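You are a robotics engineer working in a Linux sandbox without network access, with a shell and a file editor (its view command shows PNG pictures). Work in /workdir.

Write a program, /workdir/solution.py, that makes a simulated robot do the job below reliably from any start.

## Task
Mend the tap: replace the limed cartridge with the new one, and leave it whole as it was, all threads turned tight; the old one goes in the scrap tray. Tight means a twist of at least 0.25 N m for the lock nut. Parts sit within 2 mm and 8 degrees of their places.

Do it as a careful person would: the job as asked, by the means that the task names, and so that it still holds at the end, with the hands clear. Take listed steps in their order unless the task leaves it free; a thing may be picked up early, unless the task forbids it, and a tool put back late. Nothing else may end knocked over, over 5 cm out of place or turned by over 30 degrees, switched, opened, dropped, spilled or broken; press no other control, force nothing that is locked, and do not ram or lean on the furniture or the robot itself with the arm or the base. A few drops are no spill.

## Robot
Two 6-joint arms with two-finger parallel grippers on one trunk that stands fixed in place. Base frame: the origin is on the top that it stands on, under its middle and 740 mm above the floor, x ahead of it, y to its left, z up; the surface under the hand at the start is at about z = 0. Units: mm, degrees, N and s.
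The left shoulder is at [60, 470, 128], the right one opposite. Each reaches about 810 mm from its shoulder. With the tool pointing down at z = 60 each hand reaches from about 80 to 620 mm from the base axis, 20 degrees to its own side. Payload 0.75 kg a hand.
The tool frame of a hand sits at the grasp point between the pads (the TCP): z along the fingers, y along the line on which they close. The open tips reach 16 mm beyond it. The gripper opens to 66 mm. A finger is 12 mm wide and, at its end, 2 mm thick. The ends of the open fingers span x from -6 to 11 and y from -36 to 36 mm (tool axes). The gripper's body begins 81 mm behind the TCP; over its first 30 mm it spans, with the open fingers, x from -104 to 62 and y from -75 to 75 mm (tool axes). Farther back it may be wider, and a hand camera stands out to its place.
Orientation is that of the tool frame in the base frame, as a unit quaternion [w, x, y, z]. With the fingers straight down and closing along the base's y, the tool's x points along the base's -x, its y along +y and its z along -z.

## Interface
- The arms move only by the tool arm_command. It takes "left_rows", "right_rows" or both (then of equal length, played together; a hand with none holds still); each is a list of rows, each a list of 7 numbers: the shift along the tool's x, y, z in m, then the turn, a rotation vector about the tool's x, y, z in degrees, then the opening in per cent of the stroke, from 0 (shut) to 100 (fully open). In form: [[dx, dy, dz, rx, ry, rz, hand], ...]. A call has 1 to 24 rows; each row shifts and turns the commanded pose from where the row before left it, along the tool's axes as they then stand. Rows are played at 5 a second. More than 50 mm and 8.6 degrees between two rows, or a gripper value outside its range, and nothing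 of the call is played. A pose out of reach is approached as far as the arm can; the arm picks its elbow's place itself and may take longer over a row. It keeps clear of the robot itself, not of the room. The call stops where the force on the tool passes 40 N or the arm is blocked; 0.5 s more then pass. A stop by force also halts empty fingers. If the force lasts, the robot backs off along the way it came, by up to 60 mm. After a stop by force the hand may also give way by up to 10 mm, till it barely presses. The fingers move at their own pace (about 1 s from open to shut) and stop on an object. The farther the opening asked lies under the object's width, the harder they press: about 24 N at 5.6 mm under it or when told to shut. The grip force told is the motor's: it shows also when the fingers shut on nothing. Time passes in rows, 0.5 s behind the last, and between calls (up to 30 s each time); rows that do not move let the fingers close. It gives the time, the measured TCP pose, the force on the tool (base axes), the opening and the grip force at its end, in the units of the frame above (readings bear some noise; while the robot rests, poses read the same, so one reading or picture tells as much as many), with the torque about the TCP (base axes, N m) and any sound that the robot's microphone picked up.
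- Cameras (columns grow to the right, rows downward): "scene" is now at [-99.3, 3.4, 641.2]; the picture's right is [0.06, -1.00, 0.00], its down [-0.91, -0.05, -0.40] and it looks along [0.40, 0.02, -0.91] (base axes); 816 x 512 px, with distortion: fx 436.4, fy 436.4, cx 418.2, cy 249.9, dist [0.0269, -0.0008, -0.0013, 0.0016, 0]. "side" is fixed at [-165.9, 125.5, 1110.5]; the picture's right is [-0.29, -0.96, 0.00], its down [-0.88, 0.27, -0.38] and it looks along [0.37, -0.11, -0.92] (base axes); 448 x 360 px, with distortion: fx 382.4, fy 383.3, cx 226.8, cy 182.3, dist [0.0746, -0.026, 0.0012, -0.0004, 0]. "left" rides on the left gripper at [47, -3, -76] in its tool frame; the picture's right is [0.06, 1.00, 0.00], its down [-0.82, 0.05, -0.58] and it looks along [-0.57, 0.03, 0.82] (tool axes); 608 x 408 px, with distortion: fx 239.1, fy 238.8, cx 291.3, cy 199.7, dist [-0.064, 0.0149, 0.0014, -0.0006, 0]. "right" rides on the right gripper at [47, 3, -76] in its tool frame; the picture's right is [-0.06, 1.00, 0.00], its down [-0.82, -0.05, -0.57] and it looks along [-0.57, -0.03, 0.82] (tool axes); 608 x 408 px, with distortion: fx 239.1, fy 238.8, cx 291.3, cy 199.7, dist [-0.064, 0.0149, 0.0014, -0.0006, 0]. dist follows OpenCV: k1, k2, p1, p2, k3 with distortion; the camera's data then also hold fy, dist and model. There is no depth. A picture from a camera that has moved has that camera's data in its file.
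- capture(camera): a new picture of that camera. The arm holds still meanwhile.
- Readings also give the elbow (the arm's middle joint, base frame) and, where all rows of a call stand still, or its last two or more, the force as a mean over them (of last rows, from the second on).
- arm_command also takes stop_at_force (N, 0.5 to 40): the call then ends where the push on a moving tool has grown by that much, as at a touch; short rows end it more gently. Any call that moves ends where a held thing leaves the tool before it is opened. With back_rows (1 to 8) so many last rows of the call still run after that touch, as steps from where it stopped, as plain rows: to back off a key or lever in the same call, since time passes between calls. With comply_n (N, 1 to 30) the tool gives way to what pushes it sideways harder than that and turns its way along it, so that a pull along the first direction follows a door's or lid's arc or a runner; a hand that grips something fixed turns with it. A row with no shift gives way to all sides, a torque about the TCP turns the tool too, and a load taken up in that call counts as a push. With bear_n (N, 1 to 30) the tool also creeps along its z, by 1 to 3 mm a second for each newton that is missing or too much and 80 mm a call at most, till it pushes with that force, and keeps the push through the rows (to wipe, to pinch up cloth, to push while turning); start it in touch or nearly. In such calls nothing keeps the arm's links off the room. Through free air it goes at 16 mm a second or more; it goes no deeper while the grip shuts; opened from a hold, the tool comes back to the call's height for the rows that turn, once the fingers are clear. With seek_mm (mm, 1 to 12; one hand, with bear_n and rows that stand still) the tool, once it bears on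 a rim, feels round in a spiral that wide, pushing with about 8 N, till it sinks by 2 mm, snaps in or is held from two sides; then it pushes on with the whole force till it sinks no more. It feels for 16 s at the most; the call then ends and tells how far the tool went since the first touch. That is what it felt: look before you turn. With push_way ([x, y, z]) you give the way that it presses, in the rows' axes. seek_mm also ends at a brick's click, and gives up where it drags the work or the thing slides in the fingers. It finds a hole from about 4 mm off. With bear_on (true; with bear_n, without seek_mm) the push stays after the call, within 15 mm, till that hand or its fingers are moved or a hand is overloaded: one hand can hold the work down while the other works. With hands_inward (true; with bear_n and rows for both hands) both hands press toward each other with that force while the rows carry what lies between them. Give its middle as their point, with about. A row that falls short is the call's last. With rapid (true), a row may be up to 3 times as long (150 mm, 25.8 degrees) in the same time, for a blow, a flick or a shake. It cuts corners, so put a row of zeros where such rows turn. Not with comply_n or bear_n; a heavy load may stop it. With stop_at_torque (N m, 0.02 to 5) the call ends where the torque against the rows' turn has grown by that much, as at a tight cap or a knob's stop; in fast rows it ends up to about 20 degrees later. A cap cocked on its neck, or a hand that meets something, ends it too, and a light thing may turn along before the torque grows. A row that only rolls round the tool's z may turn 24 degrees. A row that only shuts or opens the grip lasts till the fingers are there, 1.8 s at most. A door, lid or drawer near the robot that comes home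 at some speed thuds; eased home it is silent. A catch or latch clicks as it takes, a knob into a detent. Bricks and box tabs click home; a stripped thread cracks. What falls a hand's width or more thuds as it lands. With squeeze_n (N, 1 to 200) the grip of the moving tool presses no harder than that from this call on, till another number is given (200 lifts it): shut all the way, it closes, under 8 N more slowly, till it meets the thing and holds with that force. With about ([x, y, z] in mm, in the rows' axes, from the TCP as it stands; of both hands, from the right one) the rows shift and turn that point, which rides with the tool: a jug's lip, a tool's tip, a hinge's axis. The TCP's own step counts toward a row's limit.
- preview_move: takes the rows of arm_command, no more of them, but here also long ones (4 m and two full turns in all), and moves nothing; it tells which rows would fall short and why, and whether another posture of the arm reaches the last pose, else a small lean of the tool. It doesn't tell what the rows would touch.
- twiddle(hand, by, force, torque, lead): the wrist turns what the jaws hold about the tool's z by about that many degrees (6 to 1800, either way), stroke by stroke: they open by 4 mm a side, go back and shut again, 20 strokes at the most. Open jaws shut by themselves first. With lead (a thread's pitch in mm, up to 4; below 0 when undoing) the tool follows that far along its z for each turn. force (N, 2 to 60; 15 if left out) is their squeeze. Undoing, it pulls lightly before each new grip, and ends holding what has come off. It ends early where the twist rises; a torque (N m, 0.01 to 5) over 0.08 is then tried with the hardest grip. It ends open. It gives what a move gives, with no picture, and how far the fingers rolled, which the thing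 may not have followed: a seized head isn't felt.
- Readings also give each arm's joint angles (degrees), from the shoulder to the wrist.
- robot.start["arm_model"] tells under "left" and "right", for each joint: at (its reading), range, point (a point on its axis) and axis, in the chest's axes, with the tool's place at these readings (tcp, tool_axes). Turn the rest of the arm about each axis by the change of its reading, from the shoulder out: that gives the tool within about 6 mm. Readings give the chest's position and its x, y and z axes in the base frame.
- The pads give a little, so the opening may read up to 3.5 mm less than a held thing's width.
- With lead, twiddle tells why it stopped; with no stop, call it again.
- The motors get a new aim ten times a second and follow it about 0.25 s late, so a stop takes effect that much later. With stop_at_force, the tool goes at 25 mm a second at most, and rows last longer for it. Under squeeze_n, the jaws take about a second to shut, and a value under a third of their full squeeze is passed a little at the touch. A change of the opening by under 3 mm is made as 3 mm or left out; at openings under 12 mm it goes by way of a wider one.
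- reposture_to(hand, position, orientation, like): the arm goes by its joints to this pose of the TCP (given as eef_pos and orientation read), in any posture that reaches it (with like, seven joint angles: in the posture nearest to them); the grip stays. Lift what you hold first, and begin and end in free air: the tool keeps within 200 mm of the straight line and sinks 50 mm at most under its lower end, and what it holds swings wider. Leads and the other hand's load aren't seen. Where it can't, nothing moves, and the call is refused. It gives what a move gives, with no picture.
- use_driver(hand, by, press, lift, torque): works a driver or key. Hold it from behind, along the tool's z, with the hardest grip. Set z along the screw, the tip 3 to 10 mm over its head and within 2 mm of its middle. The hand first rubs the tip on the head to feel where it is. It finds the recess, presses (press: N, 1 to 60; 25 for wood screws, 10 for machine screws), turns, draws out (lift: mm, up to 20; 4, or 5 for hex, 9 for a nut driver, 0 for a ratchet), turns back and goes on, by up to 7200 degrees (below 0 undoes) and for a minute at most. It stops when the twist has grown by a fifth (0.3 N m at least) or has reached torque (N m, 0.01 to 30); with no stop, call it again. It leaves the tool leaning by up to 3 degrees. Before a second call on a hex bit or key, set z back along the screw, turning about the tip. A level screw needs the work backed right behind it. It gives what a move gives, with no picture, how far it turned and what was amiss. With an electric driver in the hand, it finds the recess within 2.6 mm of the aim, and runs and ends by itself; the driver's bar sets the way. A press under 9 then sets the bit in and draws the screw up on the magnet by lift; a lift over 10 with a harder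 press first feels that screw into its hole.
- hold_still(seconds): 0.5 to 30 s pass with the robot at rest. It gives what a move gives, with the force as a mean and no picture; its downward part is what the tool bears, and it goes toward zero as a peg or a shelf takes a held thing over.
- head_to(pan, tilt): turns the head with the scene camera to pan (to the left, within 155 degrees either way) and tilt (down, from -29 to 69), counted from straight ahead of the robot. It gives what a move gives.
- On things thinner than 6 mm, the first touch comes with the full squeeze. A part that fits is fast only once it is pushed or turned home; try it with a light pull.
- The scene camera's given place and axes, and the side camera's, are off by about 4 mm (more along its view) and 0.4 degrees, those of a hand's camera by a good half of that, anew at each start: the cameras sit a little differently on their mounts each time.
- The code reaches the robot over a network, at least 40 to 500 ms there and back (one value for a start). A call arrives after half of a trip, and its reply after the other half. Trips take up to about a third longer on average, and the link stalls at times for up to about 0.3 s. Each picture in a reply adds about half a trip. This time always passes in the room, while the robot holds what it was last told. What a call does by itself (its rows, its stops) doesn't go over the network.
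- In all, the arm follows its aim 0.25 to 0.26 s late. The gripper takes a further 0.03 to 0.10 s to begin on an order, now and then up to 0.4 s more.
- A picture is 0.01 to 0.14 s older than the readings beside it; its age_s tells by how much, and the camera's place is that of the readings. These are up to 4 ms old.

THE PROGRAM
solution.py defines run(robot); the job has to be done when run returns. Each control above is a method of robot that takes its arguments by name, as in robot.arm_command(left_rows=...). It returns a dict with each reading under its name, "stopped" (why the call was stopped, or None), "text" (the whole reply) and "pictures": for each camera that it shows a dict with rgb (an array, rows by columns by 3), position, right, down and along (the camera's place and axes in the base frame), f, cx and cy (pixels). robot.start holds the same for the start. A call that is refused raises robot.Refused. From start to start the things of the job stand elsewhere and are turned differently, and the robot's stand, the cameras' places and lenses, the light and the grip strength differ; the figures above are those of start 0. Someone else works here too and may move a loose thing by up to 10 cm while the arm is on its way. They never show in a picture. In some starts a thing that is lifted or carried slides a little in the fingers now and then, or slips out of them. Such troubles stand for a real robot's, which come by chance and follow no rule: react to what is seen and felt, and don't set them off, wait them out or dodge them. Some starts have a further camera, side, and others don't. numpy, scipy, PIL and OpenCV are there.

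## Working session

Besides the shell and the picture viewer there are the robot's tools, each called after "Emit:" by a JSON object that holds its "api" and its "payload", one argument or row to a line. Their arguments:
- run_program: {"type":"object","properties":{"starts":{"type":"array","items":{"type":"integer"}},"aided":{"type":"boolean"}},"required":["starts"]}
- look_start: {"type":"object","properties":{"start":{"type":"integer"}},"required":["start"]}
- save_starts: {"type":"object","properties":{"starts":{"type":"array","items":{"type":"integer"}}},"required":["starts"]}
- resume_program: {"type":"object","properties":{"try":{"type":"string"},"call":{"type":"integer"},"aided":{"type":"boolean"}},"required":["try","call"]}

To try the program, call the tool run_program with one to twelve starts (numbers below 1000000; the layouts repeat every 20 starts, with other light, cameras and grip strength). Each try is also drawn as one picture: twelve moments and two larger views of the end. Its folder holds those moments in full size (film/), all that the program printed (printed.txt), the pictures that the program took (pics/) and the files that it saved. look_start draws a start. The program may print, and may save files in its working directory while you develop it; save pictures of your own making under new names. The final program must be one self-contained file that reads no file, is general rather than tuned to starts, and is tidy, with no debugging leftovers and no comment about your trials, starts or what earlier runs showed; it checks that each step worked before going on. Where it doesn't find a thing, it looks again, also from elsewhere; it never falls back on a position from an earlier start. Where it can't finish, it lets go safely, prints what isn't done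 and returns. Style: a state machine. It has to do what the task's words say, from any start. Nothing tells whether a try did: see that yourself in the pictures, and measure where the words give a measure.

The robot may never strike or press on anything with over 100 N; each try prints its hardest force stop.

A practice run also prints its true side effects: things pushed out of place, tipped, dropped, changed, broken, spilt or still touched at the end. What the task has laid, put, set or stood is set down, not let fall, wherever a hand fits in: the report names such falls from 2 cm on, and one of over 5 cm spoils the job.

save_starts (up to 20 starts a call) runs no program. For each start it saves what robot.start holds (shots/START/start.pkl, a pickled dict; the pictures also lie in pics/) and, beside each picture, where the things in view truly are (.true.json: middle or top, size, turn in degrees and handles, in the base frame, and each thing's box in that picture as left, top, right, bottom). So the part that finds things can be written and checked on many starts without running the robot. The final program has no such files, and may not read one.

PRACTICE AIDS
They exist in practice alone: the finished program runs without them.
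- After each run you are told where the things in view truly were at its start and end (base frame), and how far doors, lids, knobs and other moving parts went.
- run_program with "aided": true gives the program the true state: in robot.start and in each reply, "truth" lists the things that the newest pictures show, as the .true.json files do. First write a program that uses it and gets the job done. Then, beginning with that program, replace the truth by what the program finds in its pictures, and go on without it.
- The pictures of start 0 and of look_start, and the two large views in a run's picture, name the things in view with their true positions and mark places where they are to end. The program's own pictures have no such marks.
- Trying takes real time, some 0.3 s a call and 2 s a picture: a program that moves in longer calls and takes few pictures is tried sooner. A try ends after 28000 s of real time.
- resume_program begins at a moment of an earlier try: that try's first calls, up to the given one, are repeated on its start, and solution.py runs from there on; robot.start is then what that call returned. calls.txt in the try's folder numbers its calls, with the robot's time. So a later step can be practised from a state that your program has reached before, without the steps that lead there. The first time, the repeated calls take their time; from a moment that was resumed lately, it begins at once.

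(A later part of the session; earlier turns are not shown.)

```bash
cd /workdir && wc -l src/*.py && cat src/f_job.py
```

```text
  141 src/a_geom.py
  196 src/b_view.py
  287 src/c_hand.py
  451 src/d_parts.py
  191 src/e_table.py
  756 src/f_job.py
 2022 total


# ---------------------------------------------------------------- the job

SURVEY_VIEWS = ((0, 200, 0, 0), (-45, 188, 50, -15), (-90, 188, 0, 0), (-135, 188, 50, -15),
                (-180, 212, -20, 5), (-180, 185, 0, 0))     # yaw, height, step back and lean of the hand
TURNS = (0, 30, -30, 60, -60, 90, -90, 135, -135, 180)
WRIST_SWING = 150.0     # the wrist rolls from this far on one side to as far on the other
THREAD_START = 82.0     # height of the nut's foot where its thread begins to take
THREAD_LENGTH = 700.0   # the nut turns by more than this before it is tight
TIGHT = 0.42            # N m beyond the wrist's friction
TIGHT_AT_LEAST = 0.32   # accepted where the fingers slip on the nut before that
SLIDE = 22.0            # how far a part can slide down in the fingers and still be held
WORKING_REACH = 560.0   # how far from its shoulder a hand works with ease
RETRIES = 11


def calibrate(hand, sightings, tap):
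    """Fit the hand's joint offsets and camera mount to (view, plate's edges, lever's dots).

    Returns the worst view's error in pixels, the offsets, the mount and the tap's pose.
    """
    def softened(pixels):
        return pixels / (1 + np.abs(pixels) / 0.6) ** 0.5

    def fitted(x):
        return x[:6], CAMERA_MOUNT[hand.side] @ nudge(x[6:12]), tap @ turned([*x[12:14], 0], x[14])

    def cameras(x):
        offsets, mount, pose = fitted(x)
        return [inv(pose) @ hand.arm.pose(view.q + offsets) @ mount for view, _, _ in sightings]

    def errors(x):
        dots = x[15:].reshape(2, 3)
        terms = [x[:6] / 2, 2 * hand.mount_errors(x[6:12]), x[12:14] / 6, x[14:15] / 0.7, (dots - usual).ravel() / 4]
        for camera, (view, edges, pixels) in zip(cameras(x), sightings):
            terms.append(softened(edge_errors(view, camera, edges)))
            if pixels is not None:
                terms.append(softened(3 * (view.project(dots, camera) - pixels).ravel()))
        return np.concatenate(terms)

    usual = np.array([[0, 5, 142.2], [0, -5, 142.2]])
    change = inv(CAMERA_MOUNT[hand.side]) @ hand.mount
    x = least_squares(errors, np.r_[np.zeros(6), change[:3, 3], rotvec(change[:3, :3]), np.zeros(3), usual.ravel()]).x
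    worst = max(np.abs(edge_errors(view, camera, edges)).mean()
                for camera, (view, edges, _) in zip(cameras(x), sightings))
    return worst, *fitted(x)


class Job:
    """The state machine. Each state is a method that does one step, checks it and returns the next state."""

    def __init__(self, robot):
        self.robot = robot
        self.hands = [Hand(robot, "left"), Hand(robot, "right")]
        self.worker, self.helper = self.hands
        self.hand = self.worker
        self.parts = tap_parts()
        self.lever, self.dome, self.nut, self.ring, self.old, self.new = self.parts
        covers = self.parts[:4]
        self.plan = ([(part, "table") for part in covers] + [(self.old, "tray"), (self.new, "tap")]
                     + [(part, "tap") for part in reversed(covers)])
        self.table = self.axis = None
        self.scene = View(robot.start["pictures"]["scene"])
        self.threaded = True
        self.wound = 0.0      # how far the nut has been screwed on
        self.relays = 0       # how often the limed cartridge has been left for the other hand
        self.failures = 0

    @property
    def part(self):
        return self.plan[0][0]

    @property
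    def other_hand(self):
        return self.helper if self.hand is self.worker else self.worker

    def run(self):
        state = self.look_round
        while state is not None:
            try:
                state = state()
            except Exception as trouble:
                self.failures += 1
                print(f"Setback: {trouble}.")
                if state == self.give_up:
                    return
                if isinstance(trouble, Slip) and self.failures <= 2 * RETRIES:
                    state = self.after_slip
                else:
                    state = self.recover if self.failures <= RETRIES else self.give_up

    # ------------------------------------------------------------ finding the bearings

    def look_round(self):
        """Find the tap, the leaflet, the tray and the new cartridge with the head's camera."""
        for pan, tilt in ((0, 60), (25, 55), (-25, 55), (0, 45), (0, 68), (None, None)):
            view = self.scene
            tap = find_tap(view)
            leaflet = None if tap is None else find_leaflet(view, tap)
            tray = find_tray(view, [250, 0], 400)
            if leaflet is not None and tray is not None:
                self.table = Table(tap, leaflet, tray, self.parts[:5], [hand.arm.shoulder for hand in self.hands])
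                place = find_blue_cartridge(view, self.table)
                if place is not None:
                    self.new.pose, self.table.parts = frame(place), self.parts
                    self.worker, self.helper = sorted(self.hands, key=lambda h: norm(h.arm.shoulder - tap[:3, 3]))
                    self.hand = self.worker
                    return self.survey
            if pan is not None:
                self.robot.head_to(pan=pan, tilt=tilt)
                self.scene = self.overview()
        raise Trouble("the tap, the tray or the new cartridge is not to be seen")

    def stand_aside(self, hand):
        side = np.sign(hand.arm.shoulder[1])
        goal = pointing_down(at_height(frame(hand.arm.shoulder), 290)[:3, 3] + [250, 0, 0], -45 * side)
        if norm(hand.position - goal[:3, 3]) > 80:
            hand.travel(goal)

    def overview(self):
        """A picture from the head's camera, with the hands out of its way."""
        for hand in self.hands:
            self.stand_aside(hand)
        return View(self.robot.capture(camera="scene")["pictures"]["scene"])

    def survey(self):
        """Look at the tap from several sides, to learn where the working hand truly is."""
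        hand, table = self.worker, self.table
        self.scene = self.overview()
        for each in self.hands:
            each.find_mount()
        tap, sightings, hand.offsets = table.tap, [], np.zeros(6)
        for yaw, z, back, lean in SURVEY_VIEWS:
            goal = tap @ pointing_down(z * UP - back * unit(yaw), yaw, lean)
            if hand.joints_leaning(goal) is None:
                continue
            hand.travel(goal)
            view = hand.look()
            tracked = track_plate(view, inv(tap) @ view.pose, 24 if len(sightings) > 1 else 44)
            if tracked is not None:
                edges, camera = tracked
                sightings.append((view, edges, find_dots(view, shifted(camera, -self.lever.seat * UP), self.lever, 10)))
                error, hand.offsets, hand.mount, tap = calibrate(hand, sightings, table.tap)
        if len(sightings) < 4:
            raise Trouble("the hand's camera does not find the tap")
        if error > 1.0 and len(sightings) > 4:
            fits = [calibrate(hand, some, table.tap) for some in itertools.combinations(sightings, len(sightings) - 1)]
            error, hand.offsets, hand.mount, tap = min(fits, key=lambda fit: fit[0])
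        if error > min(1.2 + 0.4 * self.failures, 3):
            raise Trouble("the views of the tap do not agree")
        correction = tap @ inv(table.tap)
        table.tap, table.leaflet, table.tray = tap, correction @ table.leaflet, correction @ table.tray
        self.new.pose = correction @ self.new.pose
        self.axis, hand.doubt = tap, 2.5
        return self.choose

    def seated(self, part):
        return self.axis @ frame(part.seat * UP)

    def sight_on_tap(self, part, foot):
        """Look from just above at a part whose foot should be at that height on the tap."""
        hand = self.worker
        goal = self.table.tap @ pointing_down(max(foot + part.height + 24, 150) * UP, 180)
        hand.rise(goal[2, 3])
        hand.move(goal, goal, step=15)
        view = hand.look()
        return sight_dots(view, view.pose, part, self.axis @ frame(foot * UP), 4, 2.5)

    def find_axis(self, cartridge):
        """The dots of the cartridge in the tap show the axis and the hand's height. Returns whether it is home."""
        pose = self.sight_on_tap(cartridge, cartridge.seat)
        known = cartridge.place == "tap"
        if pose is None or norm((pose - self.axis)[:2, 3]) > 7 or abs(pose[2, 3] - cartridge.seat) > 3 + 4 * known:
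            return False
        if known:
            self.worker.correct_height(0.8 * (cartridge.seat - pose[2, 3]))
        self.axis = turned(pose[:3, 3] * [1, 1, 0], yaw_of(self.table.tap))
        return abs(wrap(yaw_of(pose) - yaw_of(self.axis))) < 7

    # ------------------------------------------------------------ choosing what comes next

    def choose(self):
        """The next state follows from where the part in turn is and where it has to go."""
        if not self.plan:
            return self.finish
        part, goal = self.plan[0]
        if part.place == goal:
            print(f"The {part.name} is {'in' if goal == 'tray' else 'on'} the {goal}.")
            self.plan.pop(0)
            self.failures = 0
            self.change_hands(self.worker)
            return self.choose
        if part.place == "hand":
            ready = self.hand is self.worker and not part.tipped
            return self.scrap if goal == "tray" else self.fit if goal == "tap" and ready else self.park
        if part.place in ("table", "unknown"):
            return self.fetch if part.place == "table" else self.search_table
        self.change_hands(self.worker)
        return self.unscrew if part is self.nut and self.threaded else self.pull

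    def recover(self):
        """Get the hand into free air."""
        if self.axis is None:
            return self.look_round
        hand = self.hand
        if hand.load is None:
            hand.grip(max(hand.opening, hand.width + 14))
        hand.rise()
        place = self.part.place if self.plan else None
        if place == "table" or (place == "loose on the tap" and self.failures % 3 == 0):
            return self.search_table
        return self.search_tap if place == "unknown" else self.choose

    def after_slip(self):
        """A cartridge may still hang by its stem; else the part has come down below the hand."""
        hand = self.hand
        part, hand.load = hand.load, None
        hand.grip(0)
        if part.cap and abs(hand.width - 2 * STEM_HALF) < 4:
            part.place, part.held[2, 3] = "hand", part.height + 4
            hand.load, hand.clasp = part, hand.width
            return self.recover
        part.place, part.pose = "table", at_height(levelled(hand.pose @ part.held), 0)
        place = part.pose[:3, 3]
        hand.grip(max(hand.width + 14, part.width + 6))
        hand.rise(max(hand.position[2] + 10, TRAVEL + 15))
        return self.search_tap if norm(place - self.axis[:3, 3]) < 25 else self.search_table

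    def search_tap(self):
        """The lever or a cartridge may be down, caught higher up, or off. A round part is felt for round the stem."""
        self.change_hands(self.worker)
        hand, part = self.hand, self.part
        part.form = part.forms[0]
        self.threaded |= part is self.nut and self.failures > RETRIES / 2
        poses = [self.axis @ frame((THREAD_START + 4 if part is self.nut else part.seat) * UP)]
        if part.dots:
            hand.grip(STROKE)
            hand.travel(self.table.tap @ pointing_down((TRAVEL + 15) * UP, 180))
            view = hand.look()
            poses = [sight_dots(view, view.pose, part, poses[0], 4, 3),
                     sight(view, view.pose, part, self.axis @ frame((part.catch - 4) * UP), 25 if part.cap else 5, 4)]
        for pose, leeway in zip(poses, (7, 30 if part.cap else 14)):
            if pose is not None and norm((pose - self.axis)[:2, 3]) < leeway and tilt_of(pose) < 35:
                part.place, part.pose = "loose on the tap", pose
                return self.choose
        return self.search_table

    def search_table(self):
        """See where a part has come to rest, and which way up. It may lie in the tray, or in another part's place."""
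        part = self.part
        if part is self.old and self.in_tray():
            part.place = "tray"
            return self.choose
        for other in self.parts:
            if self.failures >= 3 and other is not part and other.place == "table":
                self.locate(other)
        self.locate(part)
        return self.choose

    def finish(self):
        for hand in self.hands:
            self.stand_aside(hand)
        print("The tap is mended.")

    def give_up(self):
        """Stand what is held on the table, clear the hands away and tell what is left."""
        left = ", ".join(f"{part.name} to the {goal}" for part, goal in self.plan)
        print(f"Not done: {left}.")
        hand = self.hand
        try:
            if hand.load is not None and hand.width >= 3:
                self.set_down(self.table.free_spot(hand.load, [(hand, inv(hand.load.held))]))
        finally:
            hand.load = None
            hand.grip(STROKE)
        for hand in self.hands:
            self.stand_aside(hand)

    # ------------------------------------------------------------ taking parts

    def close_on(self, part, pose):
        """Shut the fingers on the part at that pose, and check that they have it."""
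        hand = self.hand
        hand.grip(0)
        if abs(hand.width - part.width) > 3:
            raise Trouble(f"the fingers missed the {part.name}")
        part.held = inv(hand.pose) @ pose
        part.held[1, 3], hand.clasp = 0.0, hand.width

    def reach_round(self, part, goal):
        """Bring the open fingers round a part on the tap."""
        hand = self.hand
        hand.grip(part.width + 18)
        if norm((hand.position - goal[:3, 3])[:2]) > 30:
            hand.travel(goal)
        if hand.position[2] > goal[2, 3] + 20:
            hand.move(at_height(goal, max(goal[2, 3] + 35, 150)), step=15)
            clear = hand.feel(shifted(goal, 6 * UP))
        else:
            clear = not hand.move(goal)
        if not (clear and hand.lower(goal[:3, 3])):
            raise Trouble(f"the fingers ran into the {part.name}")

    def pull(self):
        """Lift a loose part off the tap. A round one that may hang askew is tried from another side each time."""
        hand, part = self.hand, self.part
        if part is self.ring and self.old.place == "tap":
            self.find_axis(self.old)
        pose = self.seated(part) if part.pose is None else part.pose
        if part.place == "loose on the tap" and not part.dots:
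            poses = [pose @ turned((0, 0, 0), turn) for turn in (0, 45, -45, 90, -90)]
            poses = [each for each in poses if hand.reaches(each @ part.grasp())] or [pose]
            pose = poses[(self.failures - 1) % len(poses)]
< truncated lines 322-447 >
...e seen where it was; one that lies was just made sure of."""
        pose = sight(view, view.pose, part, part.pose, reach, 2 + self.hand.doubt)
        if pose is not None and abs(wrap(yaw_of(pose) - yaw_of(part.pose))) <= (25 if part.pieces else turn):
            part.pose = pose
        elif not part.pieces:
            raise Trouble(f"the {part.name} is no longer where it was")

    def fetch(self):
        """Find a part on the table and pick it up; a fallen one so that it can be stood up, if there is room to."""
        hand, part = self.hand, self.part
        view = self.hover(part.pose[:3, 3], yaw_of(part.pose) + 180, 40 if part.handle > 40 else -26)
        if view is None:
            self.change_hands(self.other_hand)
            raise Trouble(f"the {part.name} is out of sight")
        self.see_again(view, part, 14 + 2 * hand.doubt + 20 * bool(part.dots), 180)
        opening = min(STROKE, part.width + 18)
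        to_right = part.tipped and part is not self.old and hand is self.worker and all(
            hand.reaches(pose) and self.table.room_for_hand(pose, opening, part) > 4
            for pose in part.pose @ part.righting())
        grasp = part.righting()[0] if to_right else self.best_grasp(part, opening)

        def over(lift):
            return part.pose @ frame(lift * UP) @ grasp

        def come_down(lift):
            if not hand.feel(over(lift), step=min(lift, 15)):
                raise Trouble(f"something is in the way to the {part.name}")

        high = max(part.height + TIPS + 22 - part.grip, 45)
        hand.travel(over(high))
        come_down(high)
        self.see_again(hand.look(), part, 8 + hand.doubt)
        if (part.tipped or part.handle) and self.failures % 2 and self.table.room_for_hand(over(0), opening, part) < -2:
            self.drag_clear(part, over(0))
            raise Trouble(f"the {part.name} lay too close to its neighbour")
        hand.grip(opening)
        come_down(part.height + TIPS + 4 - part.grip)
        self.see_again(hand.look(), part, 3 + hand.doubt / 2)
        come_down(7)
        goal = over(0)[:3, 3]
        hand.lower(goal - 12 * UP * (part.height < TIPS))
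        if hand.position[2] > goal[2] + 2 + hand.doubt:
            raise Trouble(f"the fingers ran into the {part.name}")
        self.close_on(part, part.pose)
        hand.load, part.place = part, "hand"
        if to_right:
            return self.turn_over
        self.step_clear(part)
        hand.rise()
        return self.choose

    def swing(self, form, spot, *stations):
        """Take the pads through stations of a form's swing over a spot, from the first of them, where they are."""
        way = np.vstack([np.linspace(start, end, 2 + int(abs(start[2] - end[2]) / 8))[1:]
                         for start, end in zip(stations, stations[1:])])
        if self.hand.move(*(spot @ form.station(*station) for station in way), step=6):
            raise Trouble(f"there is no room to turn the {form.name} over")

    def turn_over(self):
        """Swing the wrist round a fallen part and set it down; take it anew till it stands as it should."""
        hand, part = self.hand, self.part
        while True:
            form, spot, (x, _, lean) = part.form, part.pose, part.swing[-1]
            self.swing(form, spot, (0, form.grip - PADS[2], form.swing[0][2]), *form.swing)
            hand.lower(apply(spot, [x, 0, 0]), PADS)
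            part.form, part.place, hand.load = part.forms[form.becomes], "table", None
            part.pose, low = spot @ frame([x, 0, 0]), apply(inv(spot) @ hand.pose, PADS)[2]
            hand.grip(hand.width + 12)
            if not part.tipped:
                break
            self.swing(form, spot, (x, low, lean), *reversed(form.swing))
            hand.lower(apply(part.pose, (part.grip - PADS[2]) * UP), PADS)
            self.close_on(part, part.pose)
            hand.load, part.place = part, "hand"
        up, out, _ = 35 * unit(-lean)
        self.swing(form, spot, (x, low, lean), (x + out, low + up, lean), (x + out, low + 60, 0))
        self.locate(part)
        if part.tipped:
            raise Trouble(f"the {part.name} has not stayed upright")
        return self.choose

    def step_clear(self, part):
        """Draw a part that was just taken from beside or under its neighbour."""
        if self.table.room_round(part, 20) < 6:
            self.hand.move(shifted(self.hand.pose, 9 * self.table.way_out(part, 20) + 3 * UP), step=3)

    def drag_clear(self, part, grasp):
        """Where the fingers have no room beside a part, set their shut tips on its shoulder and draw it away."""
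        hand, way = self.hand, self.table.way_out(part, 4)
        goal = shifted(grasp, (part.height - 6 + TIPS - part.grip) * UP - 0.45 * part.radius * way)
        hand.grip(0)
        hand.feel(shifted(goal, (10 + hand.doubt) * UP))
        hand.lower(goal[:3, 3])
        hand.move(shifted(hand.pose, 30 * way), step=4, stop_at_force=25)
        hand.rise()

    # ------------------------------------------------------------ putting parts away

    def measure_held(self, part):
        """See how the part sits in the fingers. Returns whether it was made out."""
        if part.tipped:
            return False
        hand = self.hand
        view = hand.look()
        lean = math.degrees(math.atan2(-part.held[0, 2], -part.held[2, 2]))
        guess = frame(part.held[:3, 3], rot([0, lean, 0]) @ np.diag([1.0, -1, -1]))
        if part.dots:
            pose = (sight_cartridge if part is self.new else sight_dots)(view, hand.mount, part, guess, 10, 6)
        else:
            pose = sight_round(view, hand.mount, part, guess, 5, 4, tilts=(0, -6, 6, -12, 12))
        if pose is None or abs(apply(pose, part.grip * UP)[1]) > 4:
            return False
        if part.dots and turn_between(pose, part.held) > 35:
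            return False
        turn = heading(part.held[:3, 0])
        part.held = pose if part.dots or abs(turn) > 25 else pose @ turned((0, 0, 0), -turn)
        return True

    def set_down(self, spot):
        """Stand the held part on a spot, and let go."""
        hand = self.hand
        part = hand.load
        goal = spot @ inv(part.held)
        if not hand.reaches(goal):
            goal = spot @ inv(frame(part.held[:3, 3], np.diag([1.0, -1, -1])))
        hand.travel(goal)
        if hand.feel(shifted(goal, (7 + hand.doubt) * UP), step=12):
            hand.lower(spot[:3, 3] - (12 + 1.5 * hand.doubt) * UP, part.held[:3, 3])
        if self.foot() > spot[2, 3] + min(part.height, SLIDE) + 1.5 * hand.doubt:
            self.table.litter.append(spot[:3, 3])
            raise Trouble(f"something lies where the {part.name} was to stand")
        part.pose, part.place, hand.load = at_height(levelled(hand.pose @ part.held), spot[2, 3]), "table", None
        if not part.dots:
            part.pose = turned(part.pose[:3, 3], yaw_of(spot))
        hand.grip(part.width + 18)
        hand.rise()

    def leave_for(self, taker):
        """Stand the held part on a free spot where that hand can take it, and stand it up if it has fallen."""
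        hand, part = self.hand, self.part
        grasps = part.righting() if part.tipped and taker is hand else [part.grasp()]
        grips = [(hand, inv(part.held))] + [(taker, grasp) for grasp in grasps]
        self.set_down(self.table.free_spot(part, grips, TURNS if part.tipped or taker is not hand else (0,)))
        self.change_hands(taker)

    def park(self):
        """Stand the held part on the table, for the working hand."""
        self.measure_held(self.part)
        self.leave_for(self.worker)
        if self.part.tipped:
            raise Trouble(f"the {self.part.name} has yet to be stood up")
        return self.choose

    def landing(self):
        """Where in the tray the hand can stand the cartridge that it holds, or None."""
        hand, part, tray = self.hand, self.old, self.table.tray
        nearer = unit(heading(hand.arm.shoulder - tray[:3, 3]))
        for shift, turn in itertools.product((0, 18), TURNS):
            spot = turned(tray[:3, 3] + shift * nearer + TRAY_FLOOR * UP, yaw_of(self.table.tap) + turn)
            spot = spot @ frame([-0.3 * part.handle, 0, 0])
            goal = spot @ inv(part.held)
            if hand.reaches(shifted(goal, -15 * nearer)) and self.table.room_for_hand(goal, STROKE, "tray") > 20:
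                return spot
        return None

    def scrap(self):
        """Stand the limed cartridge in the tray, or leave it where the other hand can take it."""
        hand, part, table = self.hand, self.old, self.table
        self.measure_held(part)
        for _ in range(4):
            spot = self.landing()
            if spot is None:
                self.leave_for(self.other_hand)
                self.relays += 1
                if self.relays > 2:
                    raise Trouble("neither hand reaches the tray")
                return self.choose
            hand.travel(spot @ inv(part.held))
            tray = find_tray(hand.look(), spot[:3, 3], 130)
            if tray is None:
                self.look_for_tray()
                continue
            moved = norm((tray[:3, 3] - table.tray[:3, 3])[:2])
            if moved < 12 + 1.5 * hand.doubt:
                self.set_down(spot)
                return self.check_tray
            table.tray = tray
        raise Trouble("the tray is not to be found")

    def in_tray(self):
        """Look into the tray for the limed cartridge."""
        hand, table = self.hand, self.table
        for _ in range(2):
            view = self.hover(table.tray[:3, 3], yaw_of(hand.pose)) or hand.look()
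            tray = find_tray(view, table.tray[:3, 3], 130)
            if tray is not None:
                table.tray = tray
                return something_in(view, tray)
            self.look_for_tray()
        return False

    def check_tray(self):
        if not self.in_tray():
            raise Trouble("the limed cartridge is not in the tray")
        self.old.place = "tray"
        return self.choose

    def look_for_tray(self):
        tray = find_tray(self.overview(), [250, 0], 400)
        if tray is not None:
            self.table.tray = tray

    def change_hands(self, hand):
        if hand is not self.hand:
            self.stand_aside(self.hand)
            self.hand = hand

    # ------------------------------------------------------------ putting parts on

    def foot(self):
        """How high the held part's foot is."""
        return (self.hand.pose @ self.part.held)[2, 3]

    def fit(self):
        """Lower the held part on to the tap, feeling for the way where it catches."""
        hand, part = self.hand, self.part
        hand.travel(self.seated(part) @ part.grasp())
        if not self.measure_held(part) or tilt_of(part.held) > 9 or abs(wrap(heading(part.held[:3, 0]))) > 28:
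            self.park()
            raise Trouble(f"the {part.name} has to be taken anew")
        rest = THREAD_START if part is self.nut else part.seat
        point, axis = part.held[:3, 3], self.axis[:3, 3]
        hand.travel(self.seated(part) @ inv(part.held))
        for over in (25, 9):
            if self.foot() > part.catch + over + 2:
                hand.feel(self.axis @ frame((part.catch + over) * UP) @ inv(part.held), step=5)
        hand.lower(axis + (part.catch + 2) * UP, point)
        for attempt in range(7):
            twist = 12 if part is self.nut else min(1.5 * attempt, 3 if part is self.lever else 8)
            hand.grope(axis, point, 2 + 0.5 * attempt, twist)
            if self.foot() < part.catch - 2.5:
                hand.lower(axis + (rest - 2) * UP, point)
            if self.foot() < rest + part.slack:
                break
        else:
            hand.rise()
            if self.failures:
                self.park()
            raise Trouble(f"the {part.name} does not go on")
        if part.dots:
            hand.bear(10 if part is self.lever else 5, 6)
        hand.load, part.pose, part.place = None, self.axis @ frame(max(rest, self.foot()) * UP), "loose on the tap"
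        hand.grip(part.width + 16)
        if part is self.nut:
            self.wound = 0.0
            return self.tighten
        return self.inspect

    def inspect(self):
        """The dots show whether the cartridge or the lever is down in its place and turned as it should be."""
        part = self.part
        if part is self.new and not self.find_axis(part):
            raise Trouble("the new cartridge is not in its place")
        if part is self.lever:
            pose = self.sight_on_tap(part, part.seat)
            if pose is None or pose[2, 3] > part.seat + 3 or abs(wrap(yaw_of(pose) - yaw_of(self.axis))) > 7:
                raise Trouble("the lever is not in its place")
        part.place, part.pose = "tap", None
        return self.square_stem if part is self.ring else self.choose

    def square_stem(self):
        """The cartridge has play till the nut is on, and the lever will follow it: pinch its square stem straight."""
        hand, cartridge = self.hand, self.new
        goal = self.seated(cartridge) @ pads_at(0, cartridge.height - 5, 0)
        for _ in range(2):
            hand.move(shifted(goal, 10 * UP), step=8)
            hand.lower(goal[:3, 3])
            hand.grip(0)
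            pinched = hand.width
            hand.grip(cartridge.width + 18)
            if abs(pinched - 2 * STEM_HALF) < 2:
                return self.choose
        raise Trouble("the fingers missed the cartridge's stem")

    def twist(self, by):
        """Roll the wrist a little, and read the twist that then stands."""
        self.hand.send([[0, 0, 0, 0, 0, by]] + [[0] * 6] * 3)
        return self.hand.moment[2]

    def tighten(self):
        """Screw the lock nut down in strokes of the wrist, till the twist shows that it is tight."""
        hand, nut = self.hand, self.nut
        start = WRIST_SWING * np.sign(hand.arm.axes[5, 2])
        self.threaded, idle = True, []
        for stroke in range(8):
            self.regrip_nut(start, max(THREAD_START - self.wound / 270, nut.seat))
            stopped = hand.roll(2 * WRIST_SWING - 36, 12, bear_n=2, stop_at_torque=0.25)
            self.wound += abs(hand.q[5] - start)
            if not stopped:
                idle.append(self.twist(3))
                continue
            friction, twists = np.clip(np.median(idle or [0.1]), 0.0, 0.25), [0.0]
            while len(twists) < 13 and twists[-1] < TIGHT:
                twists.append(self.twist(3) - friction)
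            if twists[-1] < TIGHT and np.median(twists[-5:]) < TIGHT_AT_LEAST:
                continue
            self.twist(-2)
            hand.grip(nut.width + 18)
            if self.wound < THREAD_LENGTH:
                break
            nut.place, nut.pose = "tap", None
            return self.choose
        raise Trouble("the lock nut does not screw home")


def run(robot):
    Job(robot).run()
```

```bash
cd /workdir && sed -n 318,450p src/f_job.py
```

```text
        clear = shifted(hand.pose, (part.catch - pose[2, 3] + 8) * UP)
        if not hand.feel(clear, force=16, step=5):
            hand.load = None
            self.threaded |= part is self.nut
            raise Trouble(f"the {part.name} does not come off")
        if part is self.ring and self.came_along(self.old, hand.pose @ part.held @ inv(pose)):
            hand.bear(3, 36)
            hand.load, part.form.grip = None, part.grip + 1.5
            raise Trouble("the cartridge came up with the ring")
        part.place, part.pose = "hand", None
        hand.rise()
        return self.choose

    def came_along(self, cartridge, lift):
        """Whether the cartridge's dots are seen where they would be if it had been lifted too."""
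        view = self.hand.look()
        guess = lift @ self.seated(cartridge)
        pose = sight_dots(view, view.pose, cartridge, guess, 4, 4)
        return pose is not None and norm((pose - guess)[:3, 3]) < 6 and turn_between(pose, guess) < 20

    def wrist_at(self, angle, z):
        """The pose on the tap's axis at that height, with the wrist's roll at that angle."""
        hand = self.hand
        goal = self.axis @ pointing_down(z * UP, -90)
        sense = np.sign(hand.arm.axes[5, 2])
        return goal @ frame(axes=rot([0, 0, -sense * (angle - hand.joints_for(goal)[5])]))

    def regrip_nut(self, angle, foot):
        """Open, roll the wrist to that angle and take the nut again."""
        hand, nut = self.hand, self.nut
        goal = self.wrist_at(angle, foot + nut.grip)
        if hand.position[2] < goal[2, 3] + 20:
            hand.grip(nut.width + 18)
            hand.roll(-np.sign(hand.arm.axes[5, 2]) * (angle - hand.q[5]), 23)
        self.reach_round(nut, goal)
        self.close_on(nut, self.axis @ frame(foot * UP))

    def unscrew(self):
        """Turn the lock nut off its thread in strokes of the wrist."""
        hand, nut = self.hand, self.nut
        self.find_axis(self.new if self.new.place == "tap" else self.old)
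        for stroke in range(5):
            self.regrip_nut(WRIST_SWING * -np.sign(hand.arm.axes[5, 2]), min(nut.seat + stroke, THREAD_START))
            if stroke == 0:
                hand.roll(-40, 4)
            hand.roll(-2 * WRIST_SWING + 40 * (stroke == 0), 16)
        hand.grip(nut.width + 18)
        nut.pose, self.threaded = self.axis @ frame(THREAD_START * UP), False
        return self.pull

    def hover(self, place, yaw, aside=-26):
        """Bring the hand's camera over or beside a place. Returns the picture, or None if there is no way to."""
        hand = self.hand
        hand.grip(STROKE)
        ways = itertools.product((-26, 0, 40, 90), TURNS)
        for back, turn in sorted(ways, key=lambda way: 2 * abs(way[0] - aside) + abs(way[1])):
            q = hand.joints_leaning(pointing_down([*place[:2], TRAVEL], yaw + turn) @ frame([back, 0, 0]))
            if q is None or abs(q[5]) > ROLL_LIMIT:
                continue
            goal = hand.arm.pose(q + hand.offsets)
            _, down, ahead = apply(inv(goal @ hand.mount), place)
            if abs(down) < 0.66 * ahead and self.table.room_for_hand(goal, STROKE) > 12:
                try:
                    hand.travel(goal)
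                except Trouble:
                    return None
                return hand.look()
        return None

    def hand_for(self, place):
        """The working hand, unless the place is far for it and nearer for the other."""
        own, other = (norm((place - hand.arm.shoulder)[:2]) for hand in (self.worker, self.helper))
        return self.helper if own > max(other, WORKING_REACH) else self.worker

    def likely_places(self, part):
        """Where a part was last, where the head's camera sees something new, and where the tap may hide it."""
        yield part.pose[:3, 3]
        yield from self.table.new_things(self.scene, self.overview(), part)
        yield from apply(self.table.tap, circle(80, 0, 5))

    def locate(self, part):
        """Look for a part in all its forms, till views from two sides agree on its form and pose."""
        usual = yaw_of(part.pose)
        for place in filter(self.table.is_near, self.likely_places(part)):
            self.change_hands(self.hand_for(place))
            hand, seen, aside = self.hand, [], 40
            for looks, turn in enumerate((180, 250, 110, 0, 180)):
                view = self.hover(place, usual + turn, aside) if seen or looks < 2 else None
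                if view is None:
                    break
                self.table.hide_known(view, part)
                form, pose = identify(view, part.forms, turned(place * [1, 1, 0], usual), hand.doubt)
                if form is None or not self.table.is_free_for(part, form, pose):
                    continue
                if any(form is same and agree(form, pose, other, hand.doubt) for same, other in seen):
                    part.form, part.place, part.pose = form, "table", pose
                    return
                seen.append((form, pose))
                place, aside = pose[:3, 3], 40 if abs(form.handle) > 40 else -26
        part.place = "unknown"
        raise Trouble(f"the {part.name} is not to be found")

    def best_grasp(self, part, opening):
        """The usual grasp on a part, or one that is turned or leans as far as it takes to have room and reach."""
        options = []
        for turn, lean in itertools.product(range(-170, 181, 10), (0, 12, -12, 24, -24)):
            if abs(unit(turn)[1]) > (0.1 if part.tipped == 90 else 0.7 if part.handle else 1):
                continue
            grasp = part.grasp(turn, lean)
            room = self.table.room_for_hand(part.pose @ grasp, opening, part)
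            eye = (frame(45 * UP) @ grasp @ self.hand.mount)[:3, 3]
            hidden = self.table.gap(apply(part.pose, np.linspace(part.height * UP, eye, 8)), part).min() < 5
            regrasp = lean != 0 or (bool(part.dots) and abs(turn) > 20)
            cost = abs(turn) / 10 + 0.8 * abs(lean) + 10 * regrasp + 30 * hidden + 6 * max(0, 9 - room)
            options.append((cost, grasp))
        for _, grasp in sorted(options, key=lambda option: option[0]):
            if self.hand.reaches(part.pose @ grasp):
                return grasp
        self.change_hands(self.other_hand)
        raise Trouble(f"the {part.name} is out of reach")

    def see_again(self, view, part, reach, turn=25):
        """Better a part's pose. One that stands has to be seen where it was; one that lies was just made sure of."""
        pose = sight(view, view.pose, part, part.pose, reach, 2 + self.hand.doubt)
        if pose is not None and abs(wrap(yaw_of(pose) - yaw_of(part.pose))) <= (25 if part.pieces else turn):
            part.pose = pose
        elif not part.pieces:
            raise Trouble(f"the {part.name} is no longer where it was")

    def fetch(self):
        """Find a part on the table and pick it up; a fallen one so that it can be stood up, if there is room to."""
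        hand, part = self.hand, self.part
        view = self.hover(part.pose[:3, 3], yaw_of(part.pose) + 180, 40 if part.handle > 40 else -26)
```

```bash
cd /workdir && cat lg.sh; grep -n '== scrap' runs/074_start718/printed.txt | head -3; awk '/== scrap/{f=1} f' runs/074_start718/printed.txt | sed 's/  */ /g;s/{.*//' | cut -c1-170 | head -150
```

```text
#!/bin/bash
# lg.sh run start [pattern-from] [lines]: brief log
if [ -z "$2" ]; then for f in /workdir/runs/$1_*/out.txt; do echo "## $f"; grep -a '^==\|^!!' $f | sed 's/== //g;s/(call //g;s/, t=.*//;s/pressure //;s/ cover//;s/lock //;s/ cartridge//;s/TROUBLE Trouble//' | cut -c1-90 | tr '\n' ';' ; echo; done
else awk -v p="$3" '$0 ~ p {f=1} f' /workdir/runs/$1_start$2/out.txt | head -${4:-60} | cut -c1-${5:-175}; fi
```

```bash
cd /workdir && cat src/e_table.py
```

```text
# ---------------------------------------------------------------- the table

TRAY_HALF = (79.0, 69.0)
TRAY_RIM = 30.0
TRAY_FLOOR = 4.0
LEAFLET_HALF = 210.0


def box_distance(points, half):
    """Distance in plan from a box round the origin; negative inside."""
    excess = np.abs(points[..., :2]) - half
    return norm(np.maximum(excess, 0), axis=-1) + np.minimum(excess.max(-1), 0)


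def best_box(evidence, grid, half, weigh, yaws):
    """The pose of the box whose template fits the evidence best, and its score."""
    pitch = grid[0, 1, 0] - grid[0, 0, 0]
    patch = flat_grid(np.zeros(3), pitch * math.ceil((norm(half) + 20) / pitch), pitch)
    best = -np.inf, None
    for yaw in yaws:
        template = weigh(box_distance(patch @ rot([0, 0, yaw]), half)).astype(np.float32)
        score = cv2.filter2D(evidence.astype(np.float32), -1, template / template[template > 0].sum(),
                             borderType=cv2.BORDER_CONSTANT)
        if score.max() > best[0]:
            best = score.max(), frame(grid.reshape(-1, 3)[score.argmax()] * [1, 1, 0], rot([0, 0, yaw]))
    return best[1], best[0]


def find_tap(view):
    """The tap's pose, from its blue plate; its spout is on the robot's side."""
    grid = flat_grid(np.array([280.0, 0.0, PLATE_TOP]), 450, 3)
    pixels = view.project(grid)
    blue = (sample(view.blueness, pixels) > 0.15) & view.shows(pixels)
    tap, score = best_box(blue, grid, PLATE_HALF, lambda d: (np.abs(d + 9) < 8) - 0.7 * (np.abs(d - 8) < 6),
                          range(-40, 41, 5))
    tracked = track_plate(view, inv(tap) @ view.pose, 2) if score > 0.4 else None
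    if tracked is None:
        return None
    change = least_squares(
        lambda x: edge_errors(view, inv(tap @ nudge([x[0], x[1], 0, 0, 0, x[2]])) @ view.pose, tracked[0]),
        np.zeros(3), loss="soft_l1").x
    return tap @ nudge([change[0], change[1], 0, 0, 0, change[2]])


def find_leaflet(view, tap):
    """The pose of the leaflet's foot, a straight step from table to white paper behind the tap."""
    light = np.log(blurred(view.grey, 0.8) + 10)
    back, along = np.meshgrid(np.arange(50, 330, 2.0), np.arange(-400, 401, 5.0), indexing="ij")
    best = 0.05, None
    for yaw in np.arange(-40, 40.5, 1.0):
        turned = tap @ frame(axes=rot([0, 0, yaw]))
        pixels = view.project(apply(turned, np.stack([back, along, 0 * back], -1)))
        level = sample(light, pixels)
        front = np.maximum(np.roll(level, 4, 0), np.roll(level, 12, 0))
        step = np.clip(np.roll(level, -4, 0) - front, -0.1, 0.15) * view.shows(pixels)
        step = np.minimum(step, np.clip(np.roll(level, -3, 0) - np.roll(level, 1, 0), -0.1, 0.15))
        score = cv2.blur(step, (int(2 * LEAFLET_HALF / 5), 3), borderType=cv2.BORDER_CONSTANT)[12:-4]
        if score.max() > best[0]:
            k = score.argmax()
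            best = score.max(), turned @ frame([back[12:-4].flat[k], along[12:-4].flat[k], 0])
    return best[1]


def find_tray(view, centre, reach):
    """The red tray's pose, from as much of it as the picture shows."""
    grid = flat_grid(np.array([*centre[:2], TRAY_RIM - 4]), reach + 110, 3)
    pixels = view.project(grid)
    red = np.where(sample(view.redness, pixels) > 0.15, 1.0, -1.0) * view.shows(pixels)
    tray, score = best_box(red, grid, TRAY_HALF, lambda d: np.clip(-d / 3, -1, 1) * (d < 18), range(-90, 90, 6))
    return tray if score > 0.15 else None


def something_in(view, tray):
    """Whether a thing of a cartridge's size hides the red of the tray's floor."""
    grid = flat_grid(15 * UP, max(TRAY_HALF), 2)
    pixels = view.project(apply(tray, grid))
    pale = (sample(view.redness, pixels) < 0.22) & view.shows(pixels) & (box_distance(grid, TRAY_HALF) < -16)
    return cv2.morphologyEx(pale.astype(np.uint8), cv2.MORPH_OPEN, np.ones((7, 7))).sum() > 150


def find_blue_cartridge(view, table):
    """The place of the new cartridge, by its vivid blue."""
    grid = flat_grid(table.tap[:3, 3] + 10 * UP, 380, 2)
    pixels = view.project(grid)
    vivid = np.clip(sample(view.vividness, pixels) - 0.1, 0, 0.25) * sample(view.blue, pixels)
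    score = blurred(vivid * view.shows(pixels), 5) * (table.gap(grid - 2 * UP) > 3)
    if score.max() < 0.04 * np.median(view.grey):
        return None
    return grid.reshape(-1, 3)[score.argmax()] * [1, 1, 0]


class Table:
    """What stands on the table, and where there is room."""

    def __init__(self, tap, leaflet, tray, parts, shoulders):
        self.tap, self.leaflet, self.tray, self.parts = tap, leaflet, tray, parts
        self.shoulders = shoulders
        self.litter = []

    def blocks(self, without):
        """The things as boxes: pose, half sides, rounding, height, and how far they lean back for each mm of it."""
        top = max([91.0] + [part.seat + part.height for part in self.parts if part.place == "tap"])
        yield self.tap, PLATE_HALF, 0, 11, 0
        yield self.tap, (0, 0), 28, top, 0
        yield self.tap @ frame([-57, 0, 0]), (52, 0), 11, 72, 0
        yield self.leaflet @ frame([100, 0, 0]), (100, LEAFLET_HALF + 8), 0, 270, 0.5
        yield frame(), (0, 0), 52, 75, 0
        yield frame(), (0, 0), 34, 700, 0
        for shoulder in self.shoulders:
            yield frame(shoulder * [1, 1, 0]), (0, 0), 100, 130, 0
        for place in self.litter:
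            yield frame(place), (0, 0), 25, 40, 0
        if without != "tray":
            yield self.tray, np.subtract(TRAY_HALF, 10), 10, TRAY_RIM, 0
        for part in self.parts:
            if part is not without and part.place == "table":
                yield levelled(part.pose), (0, 0), part.radius + 18 * bool(part.cap), part.height, 0
                if part.handle:
                    yield part.pose @ frame([part.handle / 2, 0, 0]), (abs(part.handle) / 2, 9), 0, part.height, 0

    def gap(self, points, without=None):
        """How far each point is from the nearest thing."""
        gaps = []
        for pose, half, rounding, height, lean in self.blocks(without):
            local = apply(inv(at_height(pose, 0)), points)
            local[..., 0] -= lean * local[..., 2]
            gaps.append(np.maximum(box_distance(local, half) - rounding, local[..., 2] - height))
        return np.min(gaps, axis=0)

    def is_near(self, places):
        """Which places are on the part of the table that the work is done on; what stands beyond it is not known."""
        local = apply(inv(self.tap), places)
        return (norm(local[..., :2], axis=-1) < 400) & (local[..., 0] < 230)

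    def is_free_for(self, part, form, pose):
        """Whether a part in that form could be there, and is not another thing mistaken for it."""
        spine = apply(at_height(pose, 15), np.linspace([0, 0, 0], [form.handle, 0, 0], 4))
        return self.is_near(spine[0]) and self.gap(spine, part).min() > -8

    def hide_known(self, view, without):
        """Mark in a picture what shows the things that are known."""
        pixels = np.stack(np.meshgrid(np.arange(0, view.width, 2), np.arange(0, view.height, 2)), -1)
        foot, eye = view.on_level(pixels, 0.0, view.pose), view.pose[:3, 3]
        gap = np.min([self.gap(foot + (eye - foot) * z / eye[2], without) for z in (3, 16, 30, 50, 70, 90, 115)], 0)
        view.free &= cv2.resize((gap > 3).reshape(pixels.shape[:2]).astype(np.uint8), view.free.shape[::-1])

    def new_things(self, before, view, without):
        """Places where a picture shows an unknown thing that the one before did not; the clearest first."""
        self.hide_known(view, without)
        old, new = (norm(np.dstack(each.slopes(0.8)), axis=2) for each in (before, view))
        fresh = np.clip(new - cv2.dilate(old, np.ones((3, 3))) - 0.15, 0, 0.5) * cv2.erode(view.free, np.ones((5, 5)))
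        grid = flat_grid(self.tap[:3, 3] + 15 * UP, 400, 2)
        score = blurred(sample(fresh, view.project(grid)) * view.shows(view.project(grid)), 6) * self.is_near(grid)
        peaks = (score == cv2.dilate(score, np.ones((35, 35)))) & (score > 0.015)
        return grid[peaks][np.argsort(-score[peaks])[:6]]

    def room_round(self, part, level, shift=0):
        """How far a part, or the part shifted, is from its nearest neighbour at that level."""
        return self.gap(apply(part.pose, circle(part.radius, level, 24)) + shift, part).min()

    def way_out(self, part, level):
        return max(map(unit, range(0, 360, 15)), key=lambda way: self.room_round(part, level, 12 * way))

    def room_for_hand(self, pose, opening, without=None):
        return self.gap(apply(pose, hand_points(opening)), without).min()

    def free_spot(self, part, grips, turns=(0,)):
        """Where to stand a part so that each (hand, tool pose on the part) gets at it; turns are from the tap's."""
        spots = flat_grid(self.tap[:3, 3] * [0.5, 1, 0] + [120, 0, 0], 360, 12).reshape(-1, 3)
        cost = norm(spots - self.tap[:3, 3], axis=1)
        for hand in (grips[0][0], grips[-1][0]):
            reach = norm((spots - hand.arm.shoulder)[:, :2], axis=1)
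            cost += 1.5 * np.maximum(0, reach - 430) + 3 * np.maximum(0, 270 - reach) + 1e4 * (reach > 590)
        before_leaflet = -apply(inv(self.leaflet), spots)[:, 0]
        cost += 2 * np.maximum(0, 220 - norm(spots, axis=1)) + np.maximum(0, 110 - before_leaflet)
        cost += np.maximum(0, 150 - spots[:, 0])
        keep = (cost < 1e4) & (spots[:, 0] > 60) & self.is_near(spots) & (self.gap(spots, part) > part.radius)
        spots, cost = spots[keep], cost[keep]
        ways = [turned((0, 0, 0), yaw_of(self.tap) + turn) for turn in turns]
        hands = np.vstack([apply(grip, hand_points(part.width + 18)) for _, grip in grips])
        around, room = (np.array([self.gap(apply(way, points) + spots[:, None], part).min(1) for way in ways])
                        for points in (part.footprint(), hands))
        room = np.minimum(around - 6, room)
        cost = cost + 5 * np.maximum(0, 32 - room) + 3 * np.maximum(0, 55 - around) + 0.1 * np.abs(turns)[:, None]
        for way, k in np.argwhere(room > 8)[np.argsort(cost[room > 8])]:
            pose = shifted(ways[way], spots[k])
            if all(hand.reaches(pose @ grip) for hand, grip in grips):
                return pose
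        raise Trouble(f"there is no room for the {part.name}")
```

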